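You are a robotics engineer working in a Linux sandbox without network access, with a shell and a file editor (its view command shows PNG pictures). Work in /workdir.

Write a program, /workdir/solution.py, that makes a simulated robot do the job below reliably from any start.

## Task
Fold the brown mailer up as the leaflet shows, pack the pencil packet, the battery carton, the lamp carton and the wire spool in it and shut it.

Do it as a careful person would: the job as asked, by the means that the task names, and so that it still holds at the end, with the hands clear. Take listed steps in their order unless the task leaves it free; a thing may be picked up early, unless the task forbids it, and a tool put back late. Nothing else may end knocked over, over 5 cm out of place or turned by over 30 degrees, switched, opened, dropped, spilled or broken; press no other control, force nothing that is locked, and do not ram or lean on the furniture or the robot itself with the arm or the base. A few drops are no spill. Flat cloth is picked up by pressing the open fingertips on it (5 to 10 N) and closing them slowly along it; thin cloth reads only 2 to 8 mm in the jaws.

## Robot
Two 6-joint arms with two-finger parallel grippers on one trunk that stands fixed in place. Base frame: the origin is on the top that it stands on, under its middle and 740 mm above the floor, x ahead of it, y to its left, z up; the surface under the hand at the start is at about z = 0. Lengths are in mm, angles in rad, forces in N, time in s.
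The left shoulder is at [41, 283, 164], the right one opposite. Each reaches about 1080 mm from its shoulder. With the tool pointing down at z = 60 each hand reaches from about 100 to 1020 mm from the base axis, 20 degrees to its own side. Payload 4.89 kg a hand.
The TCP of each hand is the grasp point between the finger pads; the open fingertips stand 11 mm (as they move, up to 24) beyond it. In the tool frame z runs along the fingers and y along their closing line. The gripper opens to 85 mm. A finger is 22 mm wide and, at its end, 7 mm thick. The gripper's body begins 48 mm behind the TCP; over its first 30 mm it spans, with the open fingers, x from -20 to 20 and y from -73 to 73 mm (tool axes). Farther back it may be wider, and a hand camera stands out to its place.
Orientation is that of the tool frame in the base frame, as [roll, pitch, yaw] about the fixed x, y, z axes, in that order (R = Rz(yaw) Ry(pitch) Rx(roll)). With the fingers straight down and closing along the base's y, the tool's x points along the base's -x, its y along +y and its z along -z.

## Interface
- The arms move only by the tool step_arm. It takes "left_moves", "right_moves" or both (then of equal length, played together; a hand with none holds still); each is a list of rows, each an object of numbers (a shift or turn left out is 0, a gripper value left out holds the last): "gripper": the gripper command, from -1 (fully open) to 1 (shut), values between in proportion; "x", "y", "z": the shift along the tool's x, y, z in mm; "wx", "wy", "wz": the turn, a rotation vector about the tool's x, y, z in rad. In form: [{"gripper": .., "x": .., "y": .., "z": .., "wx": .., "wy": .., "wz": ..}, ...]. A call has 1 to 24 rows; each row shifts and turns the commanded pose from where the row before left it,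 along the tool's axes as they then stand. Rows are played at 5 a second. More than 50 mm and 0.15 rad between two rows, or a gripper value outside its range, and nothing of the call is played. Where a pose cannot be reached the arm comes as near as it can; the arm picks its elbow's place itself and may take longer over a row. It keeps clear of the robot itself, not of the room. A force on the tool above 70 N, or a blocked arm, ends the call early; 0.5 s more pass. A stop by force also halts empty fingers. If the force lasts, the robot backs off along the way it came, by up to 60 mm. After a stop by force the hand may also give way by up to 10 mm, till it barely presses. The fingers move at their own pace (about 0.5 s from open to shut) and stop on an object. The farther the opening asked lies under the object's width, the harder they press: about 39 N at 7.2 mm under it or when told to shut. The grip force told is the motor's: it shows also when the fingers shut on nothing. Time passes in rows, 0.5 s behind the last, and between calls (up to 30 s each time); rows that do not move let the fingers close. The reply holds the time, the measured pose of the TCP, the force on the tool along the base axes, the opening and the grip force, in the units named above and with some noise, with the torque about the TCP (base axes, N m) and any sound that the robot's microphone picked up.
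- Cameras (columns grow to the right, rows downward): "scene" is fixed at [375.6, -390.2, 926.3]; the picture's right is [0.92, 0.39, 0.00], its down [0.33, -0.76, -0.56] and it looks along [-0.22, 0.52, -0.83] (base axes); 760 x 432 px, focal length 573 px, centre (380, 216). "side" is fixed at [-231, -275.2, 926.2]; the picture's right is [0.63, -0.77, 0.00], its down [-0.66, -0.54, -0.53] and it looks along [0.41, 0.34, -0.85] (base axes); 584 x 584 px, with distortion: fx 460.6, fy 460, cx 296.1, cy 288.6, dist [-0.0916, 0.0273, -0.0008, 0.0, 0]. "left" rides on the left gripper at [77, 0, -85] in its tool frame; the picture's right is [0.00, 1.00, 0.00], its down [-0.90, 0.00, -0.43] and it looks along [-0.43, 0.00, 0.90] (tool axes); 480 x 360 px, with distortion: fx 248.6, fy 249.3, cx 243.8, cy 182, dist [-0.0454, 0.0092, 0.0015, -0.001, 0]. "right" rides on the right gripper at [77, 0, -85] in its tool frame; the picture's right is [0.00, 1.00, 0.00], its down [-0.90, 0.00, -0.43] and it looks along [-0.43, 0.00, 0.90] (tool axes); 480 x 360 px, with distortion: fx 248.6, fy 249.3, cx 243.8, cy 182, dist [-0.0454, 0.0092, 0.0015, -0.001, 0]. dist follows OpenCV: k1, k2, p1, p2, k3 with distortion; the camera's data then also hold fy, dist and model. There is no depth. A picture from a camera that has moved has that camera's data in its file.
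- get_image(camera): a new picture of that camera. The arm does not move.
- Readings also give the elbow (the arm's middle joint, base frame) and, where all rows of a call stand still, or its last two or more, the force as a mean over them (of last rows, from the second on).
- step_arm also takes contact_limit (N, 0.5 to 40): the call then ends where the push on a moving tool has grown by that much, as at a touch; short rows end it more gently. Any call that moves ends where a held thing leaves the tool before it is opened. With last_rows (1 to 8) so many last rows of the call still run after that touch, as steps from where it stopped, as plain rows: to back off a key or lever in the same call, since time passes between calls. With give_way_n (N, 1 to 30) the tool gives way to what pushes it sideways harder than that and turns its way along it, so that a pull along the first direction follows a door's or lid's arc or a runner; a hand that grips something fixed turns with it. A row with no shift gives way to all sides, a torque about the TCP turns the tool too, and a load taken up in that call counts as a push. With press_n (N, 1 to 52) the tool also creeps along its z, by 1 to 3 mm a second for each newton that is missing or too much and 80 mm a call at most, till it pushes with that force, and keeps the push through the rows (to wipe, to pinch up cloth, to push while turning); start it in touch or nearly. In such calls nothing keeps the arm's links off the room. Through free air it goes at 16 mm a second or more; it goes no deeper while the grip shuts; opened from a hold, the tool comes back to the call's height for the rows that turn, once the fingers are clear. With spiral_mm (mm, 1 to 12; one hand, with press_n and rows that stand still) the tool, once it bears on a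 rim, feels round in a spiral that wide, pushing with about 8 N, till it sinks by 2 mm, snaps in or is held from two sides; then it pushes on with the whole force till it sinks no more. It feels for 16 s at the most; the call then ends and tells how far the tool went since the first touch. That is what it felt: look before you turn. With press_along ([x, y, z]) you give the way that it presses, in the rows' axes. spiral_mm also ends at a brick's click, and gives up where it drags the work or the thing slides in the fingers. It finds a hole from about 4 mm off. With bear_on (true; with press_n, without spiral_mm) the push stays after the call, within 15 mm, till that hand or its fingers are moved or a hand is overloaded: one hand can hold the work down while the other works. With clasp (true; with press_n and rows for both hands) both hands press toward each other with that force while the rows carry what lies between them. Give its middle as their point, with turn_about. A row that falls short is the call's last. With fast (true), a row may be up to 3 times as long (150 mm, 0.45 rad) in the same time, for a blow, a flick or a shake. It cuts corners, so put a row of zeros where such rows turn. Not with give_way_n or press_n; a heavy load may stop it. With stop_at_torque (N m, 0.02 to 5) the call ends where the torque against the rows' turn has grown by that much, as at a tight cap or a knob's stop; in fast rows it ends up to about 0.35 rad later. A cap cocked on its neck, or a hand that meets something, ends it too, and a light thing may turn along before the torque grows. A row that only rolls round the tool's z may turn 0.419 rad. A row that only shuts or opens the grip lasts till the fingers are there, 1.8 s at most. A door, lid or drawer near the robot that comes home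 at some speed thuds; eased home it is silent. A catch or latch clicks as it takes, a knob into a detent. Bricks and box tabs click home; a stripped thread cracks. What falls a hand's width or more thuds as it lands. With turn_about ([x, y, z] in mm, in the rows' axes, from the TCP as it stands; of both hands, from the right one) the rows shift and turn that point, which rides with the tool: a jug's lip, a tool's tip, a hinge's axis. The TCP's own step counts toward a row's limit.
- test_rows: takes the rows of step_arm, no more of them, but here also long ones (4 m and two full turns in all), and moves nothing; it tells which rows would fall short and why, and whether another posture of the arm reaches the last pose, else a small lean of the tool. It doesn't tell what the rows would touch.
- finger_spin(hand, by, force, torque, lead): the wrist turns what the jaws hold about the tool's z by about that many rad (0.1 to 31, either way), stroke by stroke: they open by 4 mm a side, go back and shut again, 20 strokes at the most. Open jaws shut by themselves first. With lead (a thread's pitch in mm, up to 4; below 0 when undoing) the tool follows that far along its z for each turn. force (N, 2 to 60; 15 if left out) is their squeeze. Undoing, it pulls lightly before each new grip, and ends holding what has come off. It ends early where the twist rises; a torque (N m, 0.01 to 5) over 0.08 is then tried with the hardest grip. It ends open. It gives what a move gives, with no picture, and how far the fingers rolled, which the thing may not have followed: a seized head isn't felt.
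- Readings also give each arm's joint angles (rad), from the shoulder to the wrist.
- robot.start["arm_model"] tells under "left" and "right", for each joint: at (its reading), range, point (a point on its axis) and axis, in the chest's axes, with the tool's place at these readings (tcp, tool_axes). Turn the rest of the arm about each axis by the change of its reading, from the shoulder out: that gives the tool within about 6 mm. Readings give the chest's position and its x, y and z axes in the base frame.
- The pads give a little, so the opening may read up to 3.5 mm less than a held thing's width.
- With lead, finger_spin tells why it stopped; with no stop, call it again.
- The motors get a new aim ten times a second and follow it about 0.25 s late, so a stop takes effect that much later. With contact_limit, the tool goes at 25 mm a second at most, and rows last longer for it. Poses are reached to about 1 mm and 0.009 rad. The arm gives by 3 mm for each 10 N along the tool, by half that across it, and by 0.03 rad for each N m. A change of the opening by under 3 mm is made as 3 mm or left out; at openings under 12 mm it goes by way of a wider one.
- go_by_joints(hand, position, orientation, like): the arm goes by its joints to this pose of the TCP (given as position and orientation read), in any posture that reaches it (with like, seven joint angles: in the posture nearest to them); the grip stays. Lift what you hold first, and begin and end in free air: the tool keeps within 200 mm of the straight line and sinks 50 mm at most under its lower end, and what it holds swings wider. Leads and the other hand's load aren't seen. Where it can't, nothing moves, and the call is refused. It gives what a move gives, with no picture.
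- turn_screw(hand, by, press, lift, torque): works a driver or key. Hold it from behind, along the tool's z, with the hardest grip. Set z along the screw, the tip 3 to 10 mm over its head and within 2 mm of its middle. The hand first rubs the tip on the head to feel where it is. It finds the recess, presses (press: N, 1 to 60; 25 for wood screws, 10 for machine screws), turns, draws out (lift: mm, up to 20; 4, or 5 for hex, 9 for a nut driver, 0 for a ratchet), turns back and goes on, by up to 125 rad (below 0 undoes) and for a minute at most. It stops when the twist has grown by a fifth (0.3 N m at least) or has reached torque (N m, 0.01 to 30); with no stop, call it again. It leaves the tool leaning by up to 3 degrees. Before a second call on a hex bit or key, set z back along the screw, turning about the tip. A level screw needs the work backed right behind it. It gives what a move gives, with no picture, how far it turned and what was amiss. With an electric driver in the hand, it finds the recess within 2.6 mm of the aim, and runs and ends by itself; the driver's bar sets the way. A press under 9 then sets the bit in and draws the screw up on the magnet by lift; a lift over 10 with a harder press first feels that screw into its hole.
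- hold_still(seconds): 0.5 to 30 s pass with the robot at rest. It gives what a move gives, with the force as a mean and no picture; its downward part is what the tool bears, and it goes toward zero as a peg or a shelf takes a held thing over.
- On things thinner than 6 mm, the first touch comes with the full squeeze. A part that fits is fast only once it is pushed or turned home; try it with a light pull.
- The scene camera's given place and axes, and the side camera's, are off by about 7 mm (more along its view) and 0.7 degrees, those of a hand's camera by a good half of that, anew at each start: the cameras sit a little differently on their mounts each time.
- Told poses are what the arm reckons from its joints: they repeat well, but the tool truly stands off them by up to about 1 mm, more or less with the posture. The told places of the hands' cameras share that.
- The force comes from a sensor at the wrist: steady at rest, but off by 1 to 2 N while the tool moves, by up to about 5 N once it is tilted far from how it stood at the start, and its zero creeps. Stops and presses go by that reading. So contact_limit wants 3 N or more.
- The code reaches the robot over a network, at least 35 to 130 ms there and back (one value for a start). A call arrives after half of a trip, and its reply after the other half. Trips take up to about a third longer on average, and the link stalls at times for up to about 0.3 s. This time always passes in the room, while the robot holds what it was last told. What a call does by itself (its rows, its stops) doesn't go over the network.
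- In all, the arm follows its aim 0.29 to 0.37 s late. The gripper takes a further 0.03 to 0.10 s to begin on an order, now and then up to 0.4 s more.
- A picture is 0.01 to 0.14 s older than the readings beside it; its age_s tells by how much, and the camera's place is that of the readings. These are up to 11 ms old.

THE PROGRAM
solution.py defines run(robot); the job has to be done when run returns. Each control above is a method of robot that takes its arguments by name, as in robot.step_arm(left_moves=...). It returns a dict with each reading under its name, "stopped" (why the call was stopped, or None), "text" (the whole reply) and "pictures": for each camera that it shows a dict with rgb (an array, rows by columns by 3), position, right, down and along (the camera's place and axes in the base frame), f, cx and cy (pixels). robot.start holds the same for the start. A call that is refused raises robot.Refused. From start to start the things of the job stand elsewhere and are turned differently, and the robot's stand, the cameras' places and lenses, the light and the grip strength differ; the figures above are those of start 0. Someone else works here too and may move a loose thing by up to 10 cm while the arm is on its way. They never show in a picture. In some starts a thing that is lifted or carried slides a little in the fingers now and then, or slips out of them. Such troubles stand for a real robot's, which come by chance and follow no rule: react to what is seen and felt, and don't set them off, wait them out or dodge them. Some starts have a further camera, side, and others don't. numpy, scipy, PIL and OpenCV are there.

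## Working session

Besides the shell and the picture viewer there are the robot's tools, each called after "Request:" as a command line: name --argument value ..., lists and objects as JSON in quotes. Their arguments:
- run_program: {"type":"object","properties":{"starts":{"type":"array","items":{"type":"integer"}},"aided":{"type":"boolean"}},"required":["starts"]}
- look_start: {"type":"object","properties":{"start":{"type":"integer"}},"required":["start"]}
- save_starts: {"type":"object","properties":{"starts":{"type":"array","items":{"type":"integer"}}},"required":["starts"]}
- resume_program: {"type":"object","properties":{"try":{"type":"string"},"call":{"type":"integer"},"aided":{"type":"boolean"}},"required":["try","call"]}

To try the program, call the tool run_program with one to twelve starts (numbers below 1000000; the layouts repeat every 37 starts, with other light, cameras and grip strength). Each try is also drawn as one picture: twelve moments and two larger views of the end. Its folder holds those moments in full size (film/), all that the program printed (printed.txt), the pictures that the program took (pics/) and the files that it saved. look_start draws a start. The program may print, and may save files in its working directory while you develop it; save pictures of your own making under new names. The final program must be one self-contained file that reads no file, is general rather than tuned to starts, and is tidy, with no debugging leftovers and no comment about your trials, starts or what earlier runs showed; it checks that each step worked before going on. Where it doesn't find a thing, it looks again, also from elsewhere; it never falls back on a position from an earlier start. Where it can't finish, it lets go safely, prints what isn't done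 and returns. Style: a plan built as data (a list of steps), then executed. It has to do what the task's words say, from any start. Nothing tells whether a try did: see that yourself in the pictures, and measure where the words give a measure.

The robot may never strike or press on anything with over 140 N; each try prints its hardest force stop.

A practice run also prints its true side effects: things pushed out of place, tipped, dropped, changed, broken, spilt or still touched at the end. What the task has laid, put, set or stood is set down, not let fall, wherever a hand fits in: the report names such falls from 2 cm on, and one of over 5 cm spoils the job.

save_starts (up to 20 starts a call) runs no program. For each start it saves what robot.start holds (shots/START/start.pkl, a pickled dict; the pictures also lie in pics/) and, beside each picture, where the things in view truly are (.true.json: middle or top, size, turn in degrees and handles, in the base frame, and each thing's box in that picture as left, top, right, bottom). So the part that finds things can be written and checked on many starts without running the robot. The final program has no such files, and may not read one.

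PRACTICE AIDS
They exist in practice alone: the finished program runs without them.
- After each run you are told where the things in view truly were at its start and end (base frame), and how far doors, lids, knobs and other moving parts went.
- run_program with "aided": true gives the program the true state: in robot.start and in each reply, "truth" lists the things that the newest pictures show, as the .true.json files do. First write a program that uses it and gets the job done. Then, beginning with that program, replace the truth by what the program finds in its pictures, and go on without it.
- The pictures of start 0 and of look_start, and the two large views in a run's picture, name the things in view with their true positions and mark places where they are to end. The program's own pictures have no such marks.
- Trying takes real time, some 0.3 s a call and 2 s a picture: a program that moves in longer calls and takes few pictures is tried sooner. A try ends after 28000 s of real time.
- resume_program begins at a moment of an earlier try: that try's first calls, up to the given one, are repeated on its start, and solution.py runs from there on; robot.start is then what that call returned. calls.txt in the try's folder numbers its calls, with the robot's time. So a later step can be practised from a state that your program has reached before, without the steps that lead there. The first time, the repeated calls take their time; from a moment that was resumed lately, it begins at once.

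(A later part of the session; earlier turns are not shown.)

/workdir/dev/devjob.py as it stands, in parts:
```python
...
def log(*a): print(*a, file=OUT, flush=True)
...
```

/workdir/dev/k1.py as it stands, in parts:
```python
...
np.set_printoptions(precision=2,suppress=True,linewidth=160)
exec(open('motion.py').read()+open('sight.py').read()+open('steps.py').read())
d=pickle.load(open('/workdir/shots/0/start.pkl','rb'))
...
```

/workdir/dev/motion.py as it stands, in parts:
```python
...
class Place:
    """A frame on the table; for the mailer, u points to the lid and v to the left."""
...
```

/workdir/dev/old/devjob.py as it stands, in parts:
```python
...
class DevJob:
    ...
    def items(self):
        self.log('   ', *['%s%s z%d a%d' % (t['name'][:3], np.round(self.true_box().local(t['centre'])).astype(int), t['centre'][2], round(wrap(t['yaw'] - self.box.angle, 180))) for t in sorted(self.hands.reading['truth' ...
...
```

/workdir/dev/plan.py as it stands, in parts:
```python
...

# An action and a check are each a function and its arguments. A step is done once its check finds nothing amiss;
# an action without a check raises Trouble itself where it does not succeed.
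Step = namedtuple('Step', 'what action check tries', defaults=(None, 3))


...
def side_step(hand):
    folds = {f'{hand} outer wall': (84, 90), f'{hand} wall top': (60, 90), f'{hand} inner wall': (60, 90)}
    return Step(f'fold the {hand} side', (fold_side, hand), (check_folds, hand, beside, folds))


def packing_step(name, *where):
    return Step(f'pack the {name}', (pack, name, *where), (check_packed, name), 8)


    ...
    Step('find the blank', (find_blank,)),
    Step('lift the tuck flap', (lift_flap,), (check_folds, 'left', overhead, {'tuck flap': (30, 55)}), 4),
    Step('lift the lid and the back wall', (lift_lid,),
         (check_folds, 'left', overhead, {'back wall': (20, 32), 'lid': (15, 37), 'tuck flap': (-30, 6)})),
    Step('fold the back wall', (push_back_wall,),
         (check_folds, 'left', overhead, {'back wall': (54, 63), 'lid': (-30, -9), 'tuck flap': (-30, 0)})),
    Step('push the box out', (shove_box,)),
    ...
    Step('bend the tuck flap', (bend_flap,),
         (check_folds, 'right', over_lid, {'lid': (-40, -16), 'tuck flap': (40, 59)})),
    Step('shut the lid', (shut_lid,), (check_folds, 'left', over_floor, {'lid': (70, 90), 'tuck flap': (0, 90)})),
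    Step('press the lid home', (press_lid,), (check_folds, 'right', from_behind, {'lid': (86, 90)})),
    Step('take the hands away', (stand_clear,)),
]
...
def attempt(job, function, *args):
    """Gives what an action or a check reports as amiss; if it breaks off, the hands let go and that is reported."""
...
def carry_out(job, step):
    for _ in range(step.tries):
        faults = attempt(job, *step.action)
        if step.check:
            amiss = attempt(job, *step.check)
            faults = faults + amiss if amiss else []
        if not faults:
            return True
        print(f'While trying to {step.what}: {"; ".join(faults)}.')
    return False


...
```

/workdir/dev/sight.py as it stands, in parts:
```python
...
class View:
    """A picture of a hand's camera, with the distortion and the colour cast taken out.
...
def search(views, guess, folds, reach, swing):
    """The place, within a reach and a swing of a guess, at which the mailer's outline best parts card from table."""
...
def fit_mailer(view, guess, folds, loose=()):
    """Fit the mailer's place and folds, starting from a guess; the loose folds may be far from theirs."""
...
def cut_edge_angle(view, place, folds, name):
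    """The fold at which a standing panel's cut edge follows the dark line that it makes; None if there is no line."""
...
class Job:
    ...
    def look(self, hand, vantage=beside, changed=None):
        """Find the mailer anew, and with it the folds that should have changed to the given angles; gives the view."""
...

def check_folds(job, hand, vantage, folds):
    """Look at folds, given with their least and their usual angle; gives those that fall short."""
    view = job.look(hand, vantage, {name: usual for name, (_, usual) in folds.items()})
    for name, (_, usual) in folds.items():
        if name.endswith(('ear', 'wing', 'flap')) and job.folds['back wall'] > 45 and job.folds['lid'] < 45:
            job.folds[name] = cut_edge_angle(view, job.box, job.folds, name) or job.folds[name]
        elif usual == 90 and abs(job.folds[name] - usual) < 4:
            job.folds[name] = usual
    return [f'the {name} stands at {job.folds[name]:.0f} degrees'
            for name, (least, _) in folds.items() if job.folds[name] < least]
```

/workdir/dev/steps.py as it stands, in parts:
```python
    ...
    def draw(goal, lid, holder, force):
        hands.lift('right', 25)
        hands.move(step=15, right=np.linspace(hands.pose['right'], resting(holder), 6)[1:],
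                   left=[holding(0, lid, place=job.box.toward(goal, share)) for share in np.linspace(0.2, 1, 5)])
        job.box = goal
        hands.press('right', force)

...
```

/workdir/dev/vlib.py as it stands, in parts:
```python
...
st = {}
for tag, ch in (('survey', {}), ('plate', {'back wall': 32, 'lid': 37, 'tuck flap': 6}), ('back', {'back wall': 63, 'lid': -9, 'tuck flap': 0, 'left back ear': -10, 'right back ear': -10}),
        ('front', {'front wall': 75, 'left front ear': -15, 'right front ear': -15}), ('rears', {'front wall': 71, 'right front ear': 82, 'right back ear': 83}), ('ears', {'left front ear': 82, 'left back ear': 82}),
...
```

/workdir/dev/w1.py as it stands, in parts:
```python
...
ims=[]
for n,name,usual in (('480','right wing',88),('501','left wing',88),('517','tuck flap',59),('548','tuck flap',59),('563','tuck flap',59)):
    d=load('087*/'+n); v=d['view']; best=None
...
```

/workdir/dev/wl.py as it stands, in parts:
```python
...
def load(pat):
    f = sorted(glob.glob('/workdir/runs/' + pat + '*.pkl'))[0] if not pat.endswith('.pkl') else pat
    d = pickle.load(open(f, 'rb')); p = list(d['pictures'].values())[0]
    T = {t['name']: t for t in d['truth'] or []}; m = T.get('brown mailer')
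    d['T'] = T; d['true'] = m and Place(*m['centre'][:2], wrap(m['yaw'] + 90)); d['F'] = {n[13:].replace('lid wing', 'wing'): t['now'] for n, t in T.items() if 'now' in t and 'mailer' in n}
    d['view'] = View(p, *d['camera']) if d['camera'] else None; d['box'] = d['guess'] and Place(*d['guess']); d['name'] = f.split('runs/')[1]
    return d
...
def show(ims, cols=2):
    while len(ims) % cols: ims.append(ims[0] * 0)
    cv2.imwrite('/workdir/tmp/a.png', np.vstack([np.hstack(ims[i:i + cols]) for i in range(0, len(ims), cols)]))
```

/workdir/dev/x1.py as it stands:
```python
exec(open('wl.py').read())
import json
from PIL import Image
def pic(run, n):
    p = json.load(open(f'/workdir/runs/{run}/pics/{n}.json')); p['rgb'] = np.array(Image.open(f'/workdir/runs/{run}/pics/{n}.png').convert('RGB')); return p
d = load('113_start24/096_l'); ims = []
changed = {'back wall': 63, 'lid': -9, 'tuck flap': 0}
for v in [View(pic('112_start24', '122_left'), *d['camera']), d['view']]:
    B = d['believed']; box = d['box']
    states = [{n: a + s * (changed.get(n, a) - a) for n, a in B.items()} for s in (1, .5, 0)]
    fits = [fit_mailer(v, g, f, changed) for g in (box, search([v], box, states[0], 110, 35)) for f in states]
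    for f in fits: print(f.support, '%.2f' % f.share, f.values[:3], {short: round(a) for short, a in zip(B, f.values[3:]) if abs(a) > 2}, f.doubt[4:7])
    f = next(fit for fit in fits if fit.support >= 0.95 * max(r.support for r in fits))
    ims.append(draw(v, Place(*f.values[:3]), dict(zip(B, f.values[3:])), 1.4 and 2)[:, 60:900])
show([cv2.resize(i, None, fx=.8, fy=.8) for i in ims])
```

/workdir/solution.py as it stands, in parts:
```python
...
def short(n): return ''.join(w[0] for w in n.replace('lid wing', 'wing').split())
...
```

View /workdir/tmp/a.png

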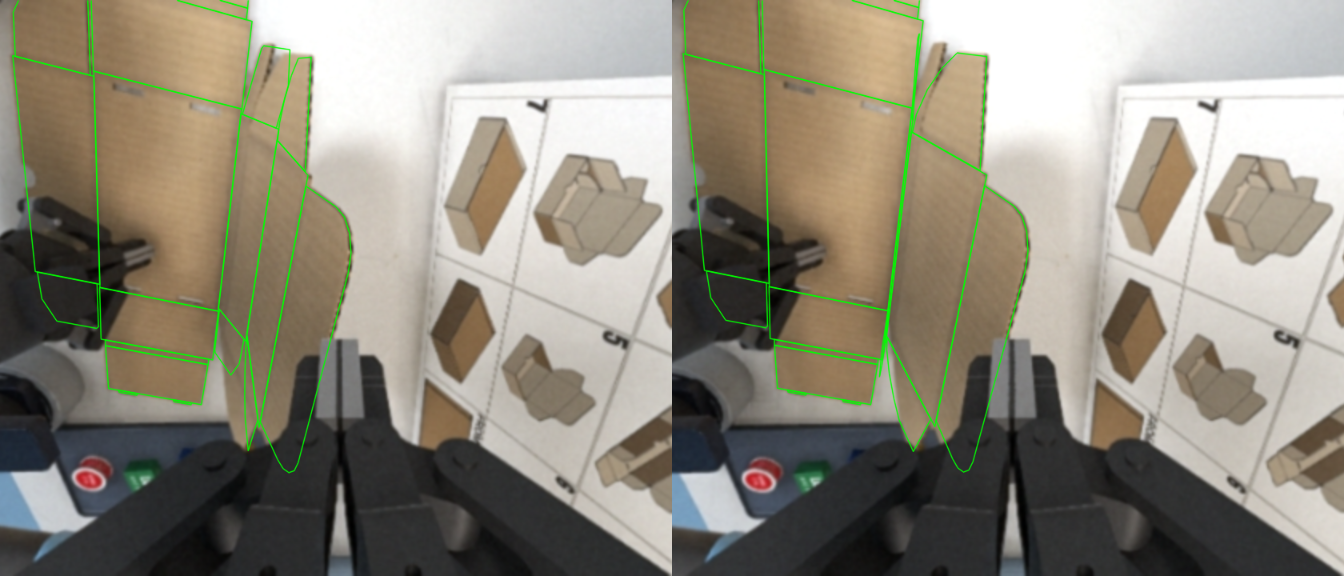

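```bash
cd /workdir/dev; cat > x2.py <<'EOF'
import glob,re,collections,sys,numpy as np
S=collections.defaultdict(list); Q=collections.defaultdict(list)
for f in sum([glob.glob('/workdir/runs/%s_*/log.txt'%r) for r in sys.argv[1:]],[]):
    last=None
    for l in open(f):
        if l.startswith('   look'): last=l
        m=re.match(r'(S\d\d) ok (.*?) call',l)
        if m:
            for n,e,t in re.findall(r'(\w+)=(-?\d+)/(-?\d+)',l): S[m[1],n].append((int(e),int(t)))
            if last: Q[m[1]].append([float(x) for x in re.search(r' n(\d+)/(\S+)',last).groups()])
for k,v in sorted(S.items()):
    v=np.array(v); q=np.array(Q[k[0]]); print(*k,'n',len(v),'seen',v[:,0].min(),v[:,0].max(),'true',v[:,1].min(),v[:,1].max(),'| sup',int(q[:,0].min()),'share',q[:,1].min())
EOF
python3 x2.py 103 104; grep -h -E ' s2[23] fold_wing' ../runs/104_start4[56]/watch.txt | cut -c1-75
```

```text
S02 tf n 14 seen 49 51 true 50 51 | sup 107 share 0.68
S03 bw n 14 seen 32 34 true 32 34 | sup 134 share 0.7
S03 l n 14 seen 37 38 true 36 38 | sup 134 share 0.7
S03 tf n 14 seen 4 5 true 6 6 | sup 134 share 0.7
S04 bw n 14 seen 68 77 true 69 70 | sup 123 share 0.66
S04 l n 14 seen -18 -4 true -8 -6 | sup 123 share 0.66
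S04 tf n 14 seen -1 5 true 0 1 | sup 123 share 0.66
S06 fw n 14 seen 76 77 true 75 76 | sup 132 share 0.75
S07 rfe n 14 seen 77 79 true 81 83 | sup 121 share 0.75
S08 rbe n 6 seen 79 81 true 80 82 | sup 152 share 0.85
S09 lfe n 14 seen 79 81 true 82 84 | sup 113 share 0.79
S10 lbe n 14 seen 79 87 true 80 82 | sup 138 share 0.87
S11 rwt n 14 seen 90 90 true 79 89 | sup 111 share 0.87
S14 lwt n 1 seen 90 90 true 87 87 | sup 118 share 0.92
S22 rw n 14 seen 81 83 true 89 90 | sup 175 share 0.82
S23 lw n 14 seen 79 81 true 88 90 | sup 189 share 0.8
S24 l n 14 seen -17 -15 true -16 -15 | sup 180 share 0.72
S24 tf n 14 seen 59 61 true 59 60 | sup 180 share 0.72
S25 l n 14 seen 78 79 true 88 90 | sup 343 share 0.96
S26 l n 14 seen 90 90 true 91 91 | sup 264 share 0.77
457 s22 fold_wing R[  95.6 -114.6  132.4] F[-1  0  8] F[ 0 -1  1] w3/0 [0 2
458 s22 fold_wing R[ 46.6 -47.2 132. ] F[2 1 7] F[-5 -5  1] w3/0 [3 0 1] bw
459 s22 fold_wing R[  25.  -111.   132.9] F[-1  0  7] F[-1  0  1] w3/0 [2 1
460 s22 fold_wing R[  44.9 -134.8  150.2] F[-2  0  8] F[0 0 0] w3/0 [2 1 0]
461 s22 fold_wing R[  61.6 -120.5  215.3] F[-2  0  8] F[ 0  0 -1] w3/0 [2 1
478 s23 fold_wing L[ 95.4 114.3 133.5] F[-1  0  0] F[-1 -2  8] w0/3 [0 2 0]
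479 s23 fold_wing L[ 46.4  46.6 132.6] F[-6  2  0] F[ 2 -2  7] w0/3 [ 3  2 
480 s23 fold_wing L[ 25.5 110.1 133.5] F[-2 -1 -1] F[ 0 -2  7] w0/3 [ 3  2 
481 s23 fold_wing L[ 44.9 134.7 150.4] F[-1 -1 -1] F[ 0 -2  7] w0/3 [ 2  2 
482 s23 fold_wing L[ 61.6 119.4 215.7] F[-1 -1  0] F[ 0 -1  7] w0/3 [ 2  2 
465 s22 fold_wing R[  95.8 -115.5  132.6] F[0 1 8] F[ 1 -1  1] w3/0 [ 1 -1 
466 s22 fold_wing R[ 46.9 -47.2 132.7] F[3 2 7] F[-4 -4  1] w3/0 [ 3 -1  1]
467 s22 fold_wing R[  25.2 -110.2  133.8] F[0 1 8] F[ 0 -1  0] w3/0 [ 2 -1 
468 s22 fold_wing R[  44.3 -135.   151.2] F[1 1 8] F[0 0 1] w3/0 [ 2 -1  1]
469 s22 fold_wing R[  62.4 -119.7  215.9] F[1 1 7] F[ 0 -1  0] w3/0 [ 2 -1 
486 s23 fold_wing L[ 96.2 114.7 132.6] F[1 1 0] F[ 0 -2  8] w0/3 [ 0 -1  0]
487 s23 fold_wing L[ 46.9  46.4 132.5] F[-3  3  0] F[ 2 -3  7] w0/3 [ 3  0 
488 s23 fold_wing L[ 25.8 110.5 133.8] F[0 1 0] F[ 0 -1  7] w0/3 [ 3  0 -1]
489 s23 fold_wing L[ 45.6 134.5 150.4] F[1 0 0] F[ 0 -2  8] w0/3 [ 3  0 -1]
490 s23 fold_wing L[ 62.6 120.  215.7] F[0 0 0] F[ 0 -1  8] w0/3 [ 3  0 -1]
```

```bash
cd /workdir/dev; ls ../runs/112_start24/pics | grep png | tail -22 | tr '\n' ' '; cat > x3.py <<'EOF'
exec(open('x1.py').read().split("d = load(")[0])
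d = load('113_start24/096_l'); dr = load('113_start24/105_r'); ref = load(sorted(glob.glob('/workdir/runs/104_start45/*_r_s22.pkl'))[-1]); ims = []
names = sorted(f[-13:-4].lstrip('/') for f in glob.glob('/workdir/runs/112_start24/pics/*_right.png'))
print(names[-16:])
for v, box in [(View(pic('112_start24', sys.argv[1]), *dr['camera']), Place(270, 104, -6)), (ref['view'], ref['box'])]:
    B = ref['believed']; changed = {'right wing': 88}
    states = [{n: a + s * (changed.get(n, a) - a) for n, a in B.items()} for s in (1, .5, 0)]
    fits = [fit_mailer(v, g, f, changed) for g in (box, search([v], box, states[0], 110, 35)) for f in states]
    for f in fits: print(f.support, '%.2f' % f.share, f.values[:3], {short: round(a) for short, a in zip(B, f.values[3:]) if short in ('lid', 'tuck flap', 'right wing')})
    f = next(fit for fit in fits if fit.support >= 0.95 * max(r.support for r in fits)); F = dict(zip(B, f.values[3:])); P = Place(*f.values[:3])
    print('cut', cut_edge_angle(v, P, {**B, 'right wing': F['right wing']}, 'right wing'))
    ims.append(draw(v, P, F, 2, ['lid', 'wing', 'flap']))
show([cv2.resize(i, None, fx=.65, fy=.65) for i in ims])
EOF
python3 x3.py $(ls ../runs/112_start24/pics | grep right.png | awk -F_ '$1>500' | head -1 | cut -d. -f1)
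```

```text
501_left.png 509_left.png 517_left.png 520_left.png 531_right.png 534_left.png 546_left.png 549_left.png 560_right.png 563_right.png 566_right.png 569_right.png 575_left.png 586_right.png 589_right.png 592_right.png 595_right.png 600_left.png 612_right.png 615_right.png 618_right.png 621_right.png ['253_right', '260_right', '324_right', '531_right', '560_right', '563_right', '566_right', '569_right', '586_right', '589_right', '592_right', '595_right', '612_right', '615_right', '618_right', '621_right']
128 0.60 [272.8 102.7  -6. ] {'lid': -4, 'tuck flap': 1, 'right wing': 88}
136 0.66 [271.6 102.9  -6. ] {'lid': -10, 'tuck flap': -1, 'right wing': 71}
138 0.62 [272.  102.8  -5.9] {'lid': -10, 'tuck flap': -1, 'right wing': -6}
123 0.59 [274.4 102.6  -6. ] {'lid': -3, 'tuck flap': 1, 'right wing': 88}
119 0.57 [274.8 102.5  -6. ] {'lid': -2, 'tuck flap': 1, 'right wing': 44}
128 0.59 [274.1 102.7  -5.9] {'lid': -4, 'tuck flap': 1, 'right wing': -9}
cut 113.0
244 0.95 [273.6 104.3  -6. ] {'lid': -1, 'tuck flap': 1, 'right wing': 91}
241 0.93 [273.7 104.4  -5.9] {'lid': -1, 'tuck flap': 1, 'right wing': 69}
225 0.85 [273.9 104.1  -5.9] {'lid': -1, 'tuck flap': 2, 'right wing': 0}
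244 0.95 [273.7 104.3  -6. ] {'lid': -1, 'tuck flap': 1, 'right wing': 91}
243 0.94 [273.7 104.4  -6. ] {'lid': -1, 'tuck flap': 1, 'right wing': 69}
224 0.85 [274.  104.1  -5.9] {'lid': -1, 'tuck flap': 2, 'right wing': 0}
cut 83.0
```

View /workdir/tmp/a.png

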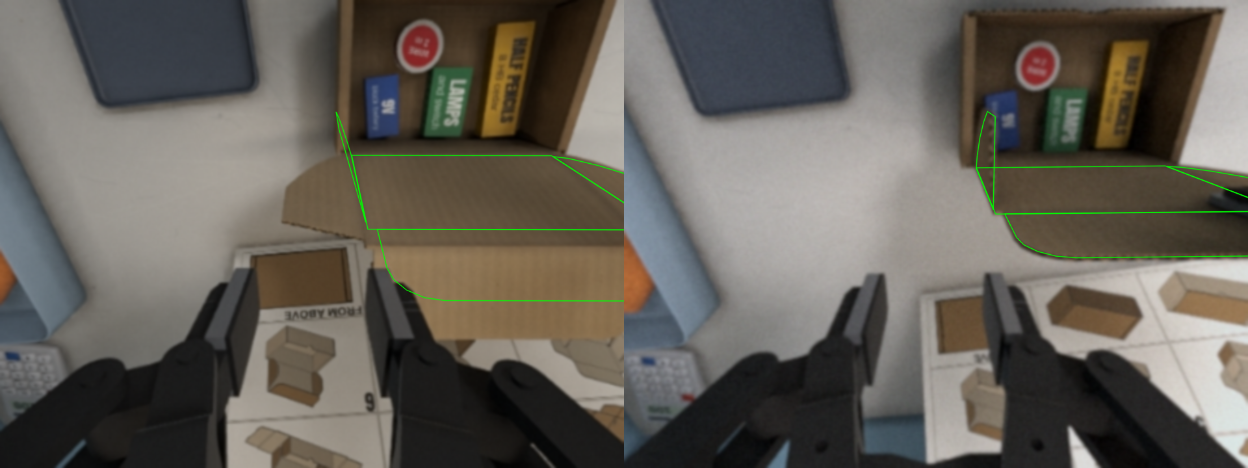

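```bash
cd /workdir/dev; cat > x4.py <<'EOF'
exec(open('x1.py').read().split("d = load(")[0])
from multiprocessing import Pool
def est(v, box, B, changed):
    states = [{n: a + s * (changed.get(n, a) - a) for n, a in B.items()} for s in (1, .5, 0)]
    fits = [fit_mailer(v, g, f, changed) for g in (box, search([v], box, states[0], 110, 35)) for f in states]
    f = next(fit for fit in fits if fit.support >= 0.95 * max(r.support for r in fits)); F = dict(zip(B, f.values[3:]))
    return '%d:%d/%.2f ' % (fits.index(f), f.support, f.share) + ','.join('%.0f' % F[n] for n in changed)
C = {'back wall': 69, 'lid': -7, 'tuck flap': 0, 'left back ear': -10, 'right back ear': -10}
def one(f):
    if f == 'fail': d = load('113_start24/096_l'); return 'fail ' + est(View(pic('112_start24', '122_left'), *d['camera']), d['box'], d['believed'], C)
    d = load(f); e = load(sorted(glob.glob(f.rsplit('/', 1)[0] + '/*_l_s03.pkl'))[-1])
    return d['name'][:11] + ' ' + est(d['view'], d['box'], d['believed'], C) + ' | undone ' + est(e['view'], d['box'], d['believed'], C)
fs = sorted(glob.glob('/workdir/runs/10[34]_*/*_l_s04.pkl') + glob.glob('/workdir/runs/113_*/*_l_s04.pkl')) + ['fail']
with Pool(6) as p: print('\n'.join(p.map(one, fs)))
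EOF
OMP_NUM_THREADS=1 python3 x4.py
```

```text
103_start38 0:156/0.81 70,-6,-1,-12,-11 | undone 1:159/0.82 34,37,5,-1,-1
103_start39 0:131/0.73 71,-9,1,-12,-10 | undone 1:137/0.72 34,37,5,1,-1
103_start40 0:137/0.69 70,-9,0,-12,-11 | undone 1:142/0.71 33,36,5,-0,1
103_start41 0:143/0.75 69,-8,-0,-12,-11 | undone 1:139/0.75 34,35,5,-0,-1
103_start43 0:162/0.86 69,-8,-0,-12,-11 | undone 1:160/0.83 32,37,5,-1,1
103_start47 0:164/0.82 70,-7,-1,-13,-10 | undone 1:159/0.82 35,35,5,-1,-1
104_start45 0:166/0.83 69,-8,0,-11,-12 | undone 1:157/0.81 33,37,5,-1,-0
104_start46 0:160/0.82 70,-7,-0,-12,-11 | undone 1:156/0.82 34,36,5,-1,0
104_start48 0:168/0.84 70,-8,-0,-12,-11 | undone 1:161/0.86 33,36,5,-0,0
104_start49 0:164/0.86 70,-8,-0,-11,-11 | undone 1:154/0.83 35,36,5,-1,-1
104_start50 0:152/0.82 70,-9,-0,-13,-12 | undone 1:145/0.78 33,36,5,0,0
104_start51 0:146/0.79 71,-7,-1,-12,-12 | undone 1:152/0.79 34,37,5,1,-0
104_start53 0:156/0.84 70,-7,-0,-12,-12 | undone 1:151/0.82 34,37,5,-0,0
104_start54 0:149/0.74 70,-7,-1,-12,-11 | undone 1:144/0.77 34,37,5,-2,0
113_start24 0:136/0.66 70,-8,-0,-12,-10 | undone 1:138/0.65 35,36,5,-3,0
fail 0:137/0.69 70,-7,-1,-12,-10
```

```bash
cd /workdir/dev; python3 - <<'EOF'
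def sub(path, pairs):
    s = open(path).read()
    for a, b in pairs:
        assert s.count(a) >= 1, (path, a)
        s = s.replace(a, b)
    open(path, 'w').write(s)
s = open('sight.py').read()
a = s.index("def check_folds(")
s = s[:a] + '''def check_folds(job, hand, vantage, folds):
    """Look at folds, given with their least and their usual angle; gives those that fall short.

    A fold without a least angle only changes along with the others."""
    view = job.look(hand, vantage, {name: usual for name, (_, usual) in folds.items()})
    faults = []
    for name, (least, usual) in folds.items():
        if least and name.endswith(('ear', 'wing', 'flap')) and job.folds['back wall'] > 45:
            job.folds[name] = cut_edge_angle(view, job.box, job.folds, name) or job.folds[name]
        elif usual == 90 and abs(job.folds[name] - usual) < 4:
            job.folds[name] = usual
        if least and job.folds[name] < least:
            faults.append(f'the {name} stands at {job.folds[name]:.0f} degrees')
    return faults
'''
open('sight.py', 'w').write(s)
sub('plan.py', [
("""# An action and a check are each a function and its arguments. A step is done once its check finds nothing amiss;
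# an action without a check raises Trouble itself where it does not succeed.
Step = namedtuple('Step', 'what action check tries', defaults=(None, 3))
""", """# An action and a check are each a function and its arguments. A step is done when its action has run to its end and
# its check finds nothing amiss. What can be done only once is left to its check, even if the action broke off.
Step = namedtuple('Step', 'what action check once tries', defaults=(None, False, 3))
"""),
("(check_folds, hand, beside, folds))", "(check_folds, hand, beside, folds), once=True)"),
("(check_packed, name), 8)", "(check_packed, name), once=True, tries=8)"),
("""    Step('lift the tuck flap', (lift_flap,), (check_folds, 'left', overhead, {'tuck flap': (30, 55)}), 4),
""", """    Step('lift the tuck flap', (lift_flap,),
         (check_folds, 'left', overhead, {'tuck flap': (30, 55)}), once=True, tries=4),
"""),
("{'back wall': (20, 32), 'lid': (15, 37), 'tuck flap': (-30, 6)})),", "{'back wall': (20, 32), 'lid': (15, 37), 'tuck flap': (None, 6)}), once=True),"),
("""{'back wall': (54, 63), 'lid': (-30, -9), 'tuck flap': (-30, 0)})),""",
 """{'back wall': (50, 69), 'lid': (None, -7), 'tuck flap': (None, 0),
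                                          'left back ear': (None, -10), 'right back ear': (None, -10)}), once=True),"""),
("{'lid': (-40, -16), 'tuck flap': (40, 59)})),", "{'lid': (None, -16), 'tuck flap': (40, 59)}), once=True),"),
("""    Step('shut the lid', (shut_lid,), (check_folds, 'left', over_floor, {'lid': (70, 90), 'tuck flap': (0, 90)})),
""", """    Step('shut the lid', (shut_lid,),
         (check_folds, 'left', over_floor, {'lid': (70, 90), 'tuck flap': (None, 90)}), once=True),
"""),
("""        if step.check:
            amiss = attempt(job, *step.check)
            faults = faults + amiss if amiss else []
        if not faults:
            return True
        print(f'While trying to {step.what}: {"; ".join(faults)}.')
""", """        amiss = attempt(job, *step.check) if step.check else []
        if not amiss and (step.once or not faults):
            return True
        print(f'While trying to {step.what}: {"; ".join(faults + amiss)}.')
"""),
])
EOF
./mk final; awk 'length>120' ../solution.py
cat > x5.py <<'EOF'
exec(open('wl.py').read()); ims = []
for run in ('104_start45', '103_start40'):
    d = load(sorted(glob.glob(f'/workdir/runs/{run}/*_l_s25.pkl'))[-1]); v = d['view']; B = d['believed']; changed = {'lid': 90, 'tuck flap': 90}
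    states = [{n: a + s * (changed.get(n, a) - a) for n, a in B.items()} for s in (1, .5, 0)]
    fits = [fit_mailer(v, g, f, changed) for g in (d['box'], search([v], d['box'], states[0], 110, 35)) for f in states]
    for f in fits: print(f.support, '%.2f' % f.share, f.values[:3], {short: round(a) for short, a in zip(B, f.values[3:]) if short in ('lid', 'tuck flap', 'right wing')})
    f = fits[0]; print(d['true'].xy, d['F'].get('lid'))
    ims.append(draw(v, Place(*f.values[:3]), dict(zip(B, f.values[3:])), 2, ['lid', 'flap', 'base']))
show([cv2.resize(i, None, fx=.65, fy=.65) for i in ims])
EOF
python3 x5.py
```

```text
341 0.98 [276.4 102.6  -6.7] {'lid': 79, 'tuck flap': 95, 'right wing': 83}
237 0.78 [276.1 100.5  -6.7] {'lid': 36, 'tuck flap': 84, 'right wing': 83}
185 0.65 [276.6 102.3  -6.8] {'lid': -8, 'tuck flap': 68, 'right wing': 83}
343 0.98 [276.4 102.5  -6.7] {'lid': 79, 'tuck flap': 95, 'right wing': 83}
220 0.78 [276.2 100.5  -6.7] {'lid': 33, 'tuck flap': 74, 'right wing': 83}
191 0.66 [276.7 102.3  -6.8] {'lid': -4, 'tuck flap': 65, 'right wing': 83}
[276. 104.] 89.3
384 0.97 [276.9 101.6  -5.2] {'lid': 79, 'tuck flap': 95, 'right wing': 81}
269 0.77 [276.8  99.4  -5.2] {'lid': 38, 'tuck flap': 85, 'right wing': 81}
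223 0.67 [277.2 101.8  -5.2] {'lid': -1, 'tuck flap': 55, 'right wing': 81}
384 0.97 [276.9 101.6  -5.2] {'lid': 79, 'tuck flap': 95, 'right wing': 81}
247 0.74 [276.9 101.2  -5.2] {'lid': 40, 'tuck flap': 87, 'right wing': 81}
225 0.67 [277.2 102.3  -5.2] {'lid': -3, 'tuck flap': 61, 'right wing': 81}
[275. 102.] 89.3
```

View /workdir/tmp/a.png

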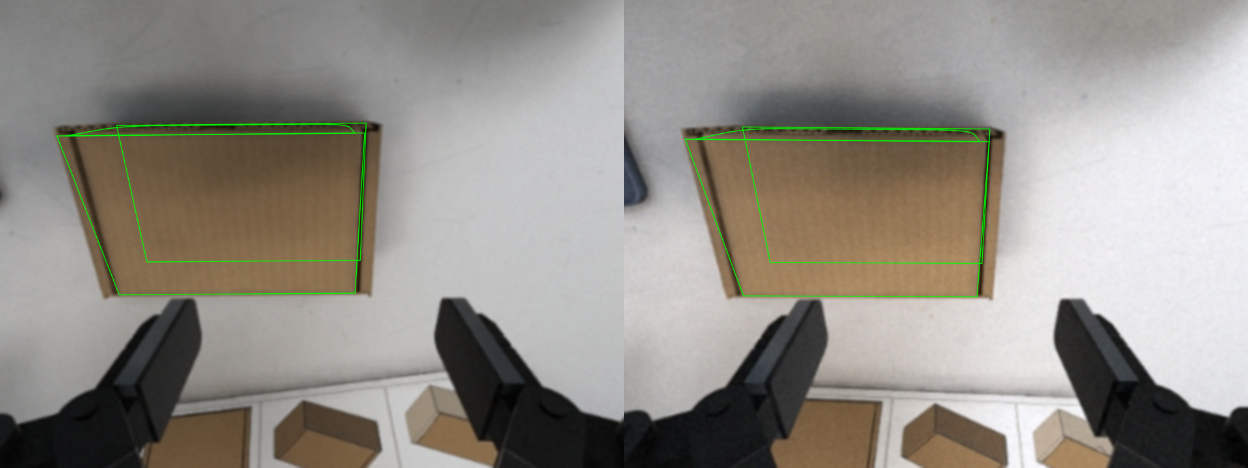

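```bash
cd /workdir/dev
./mk dev
```

```text
(no output)
```

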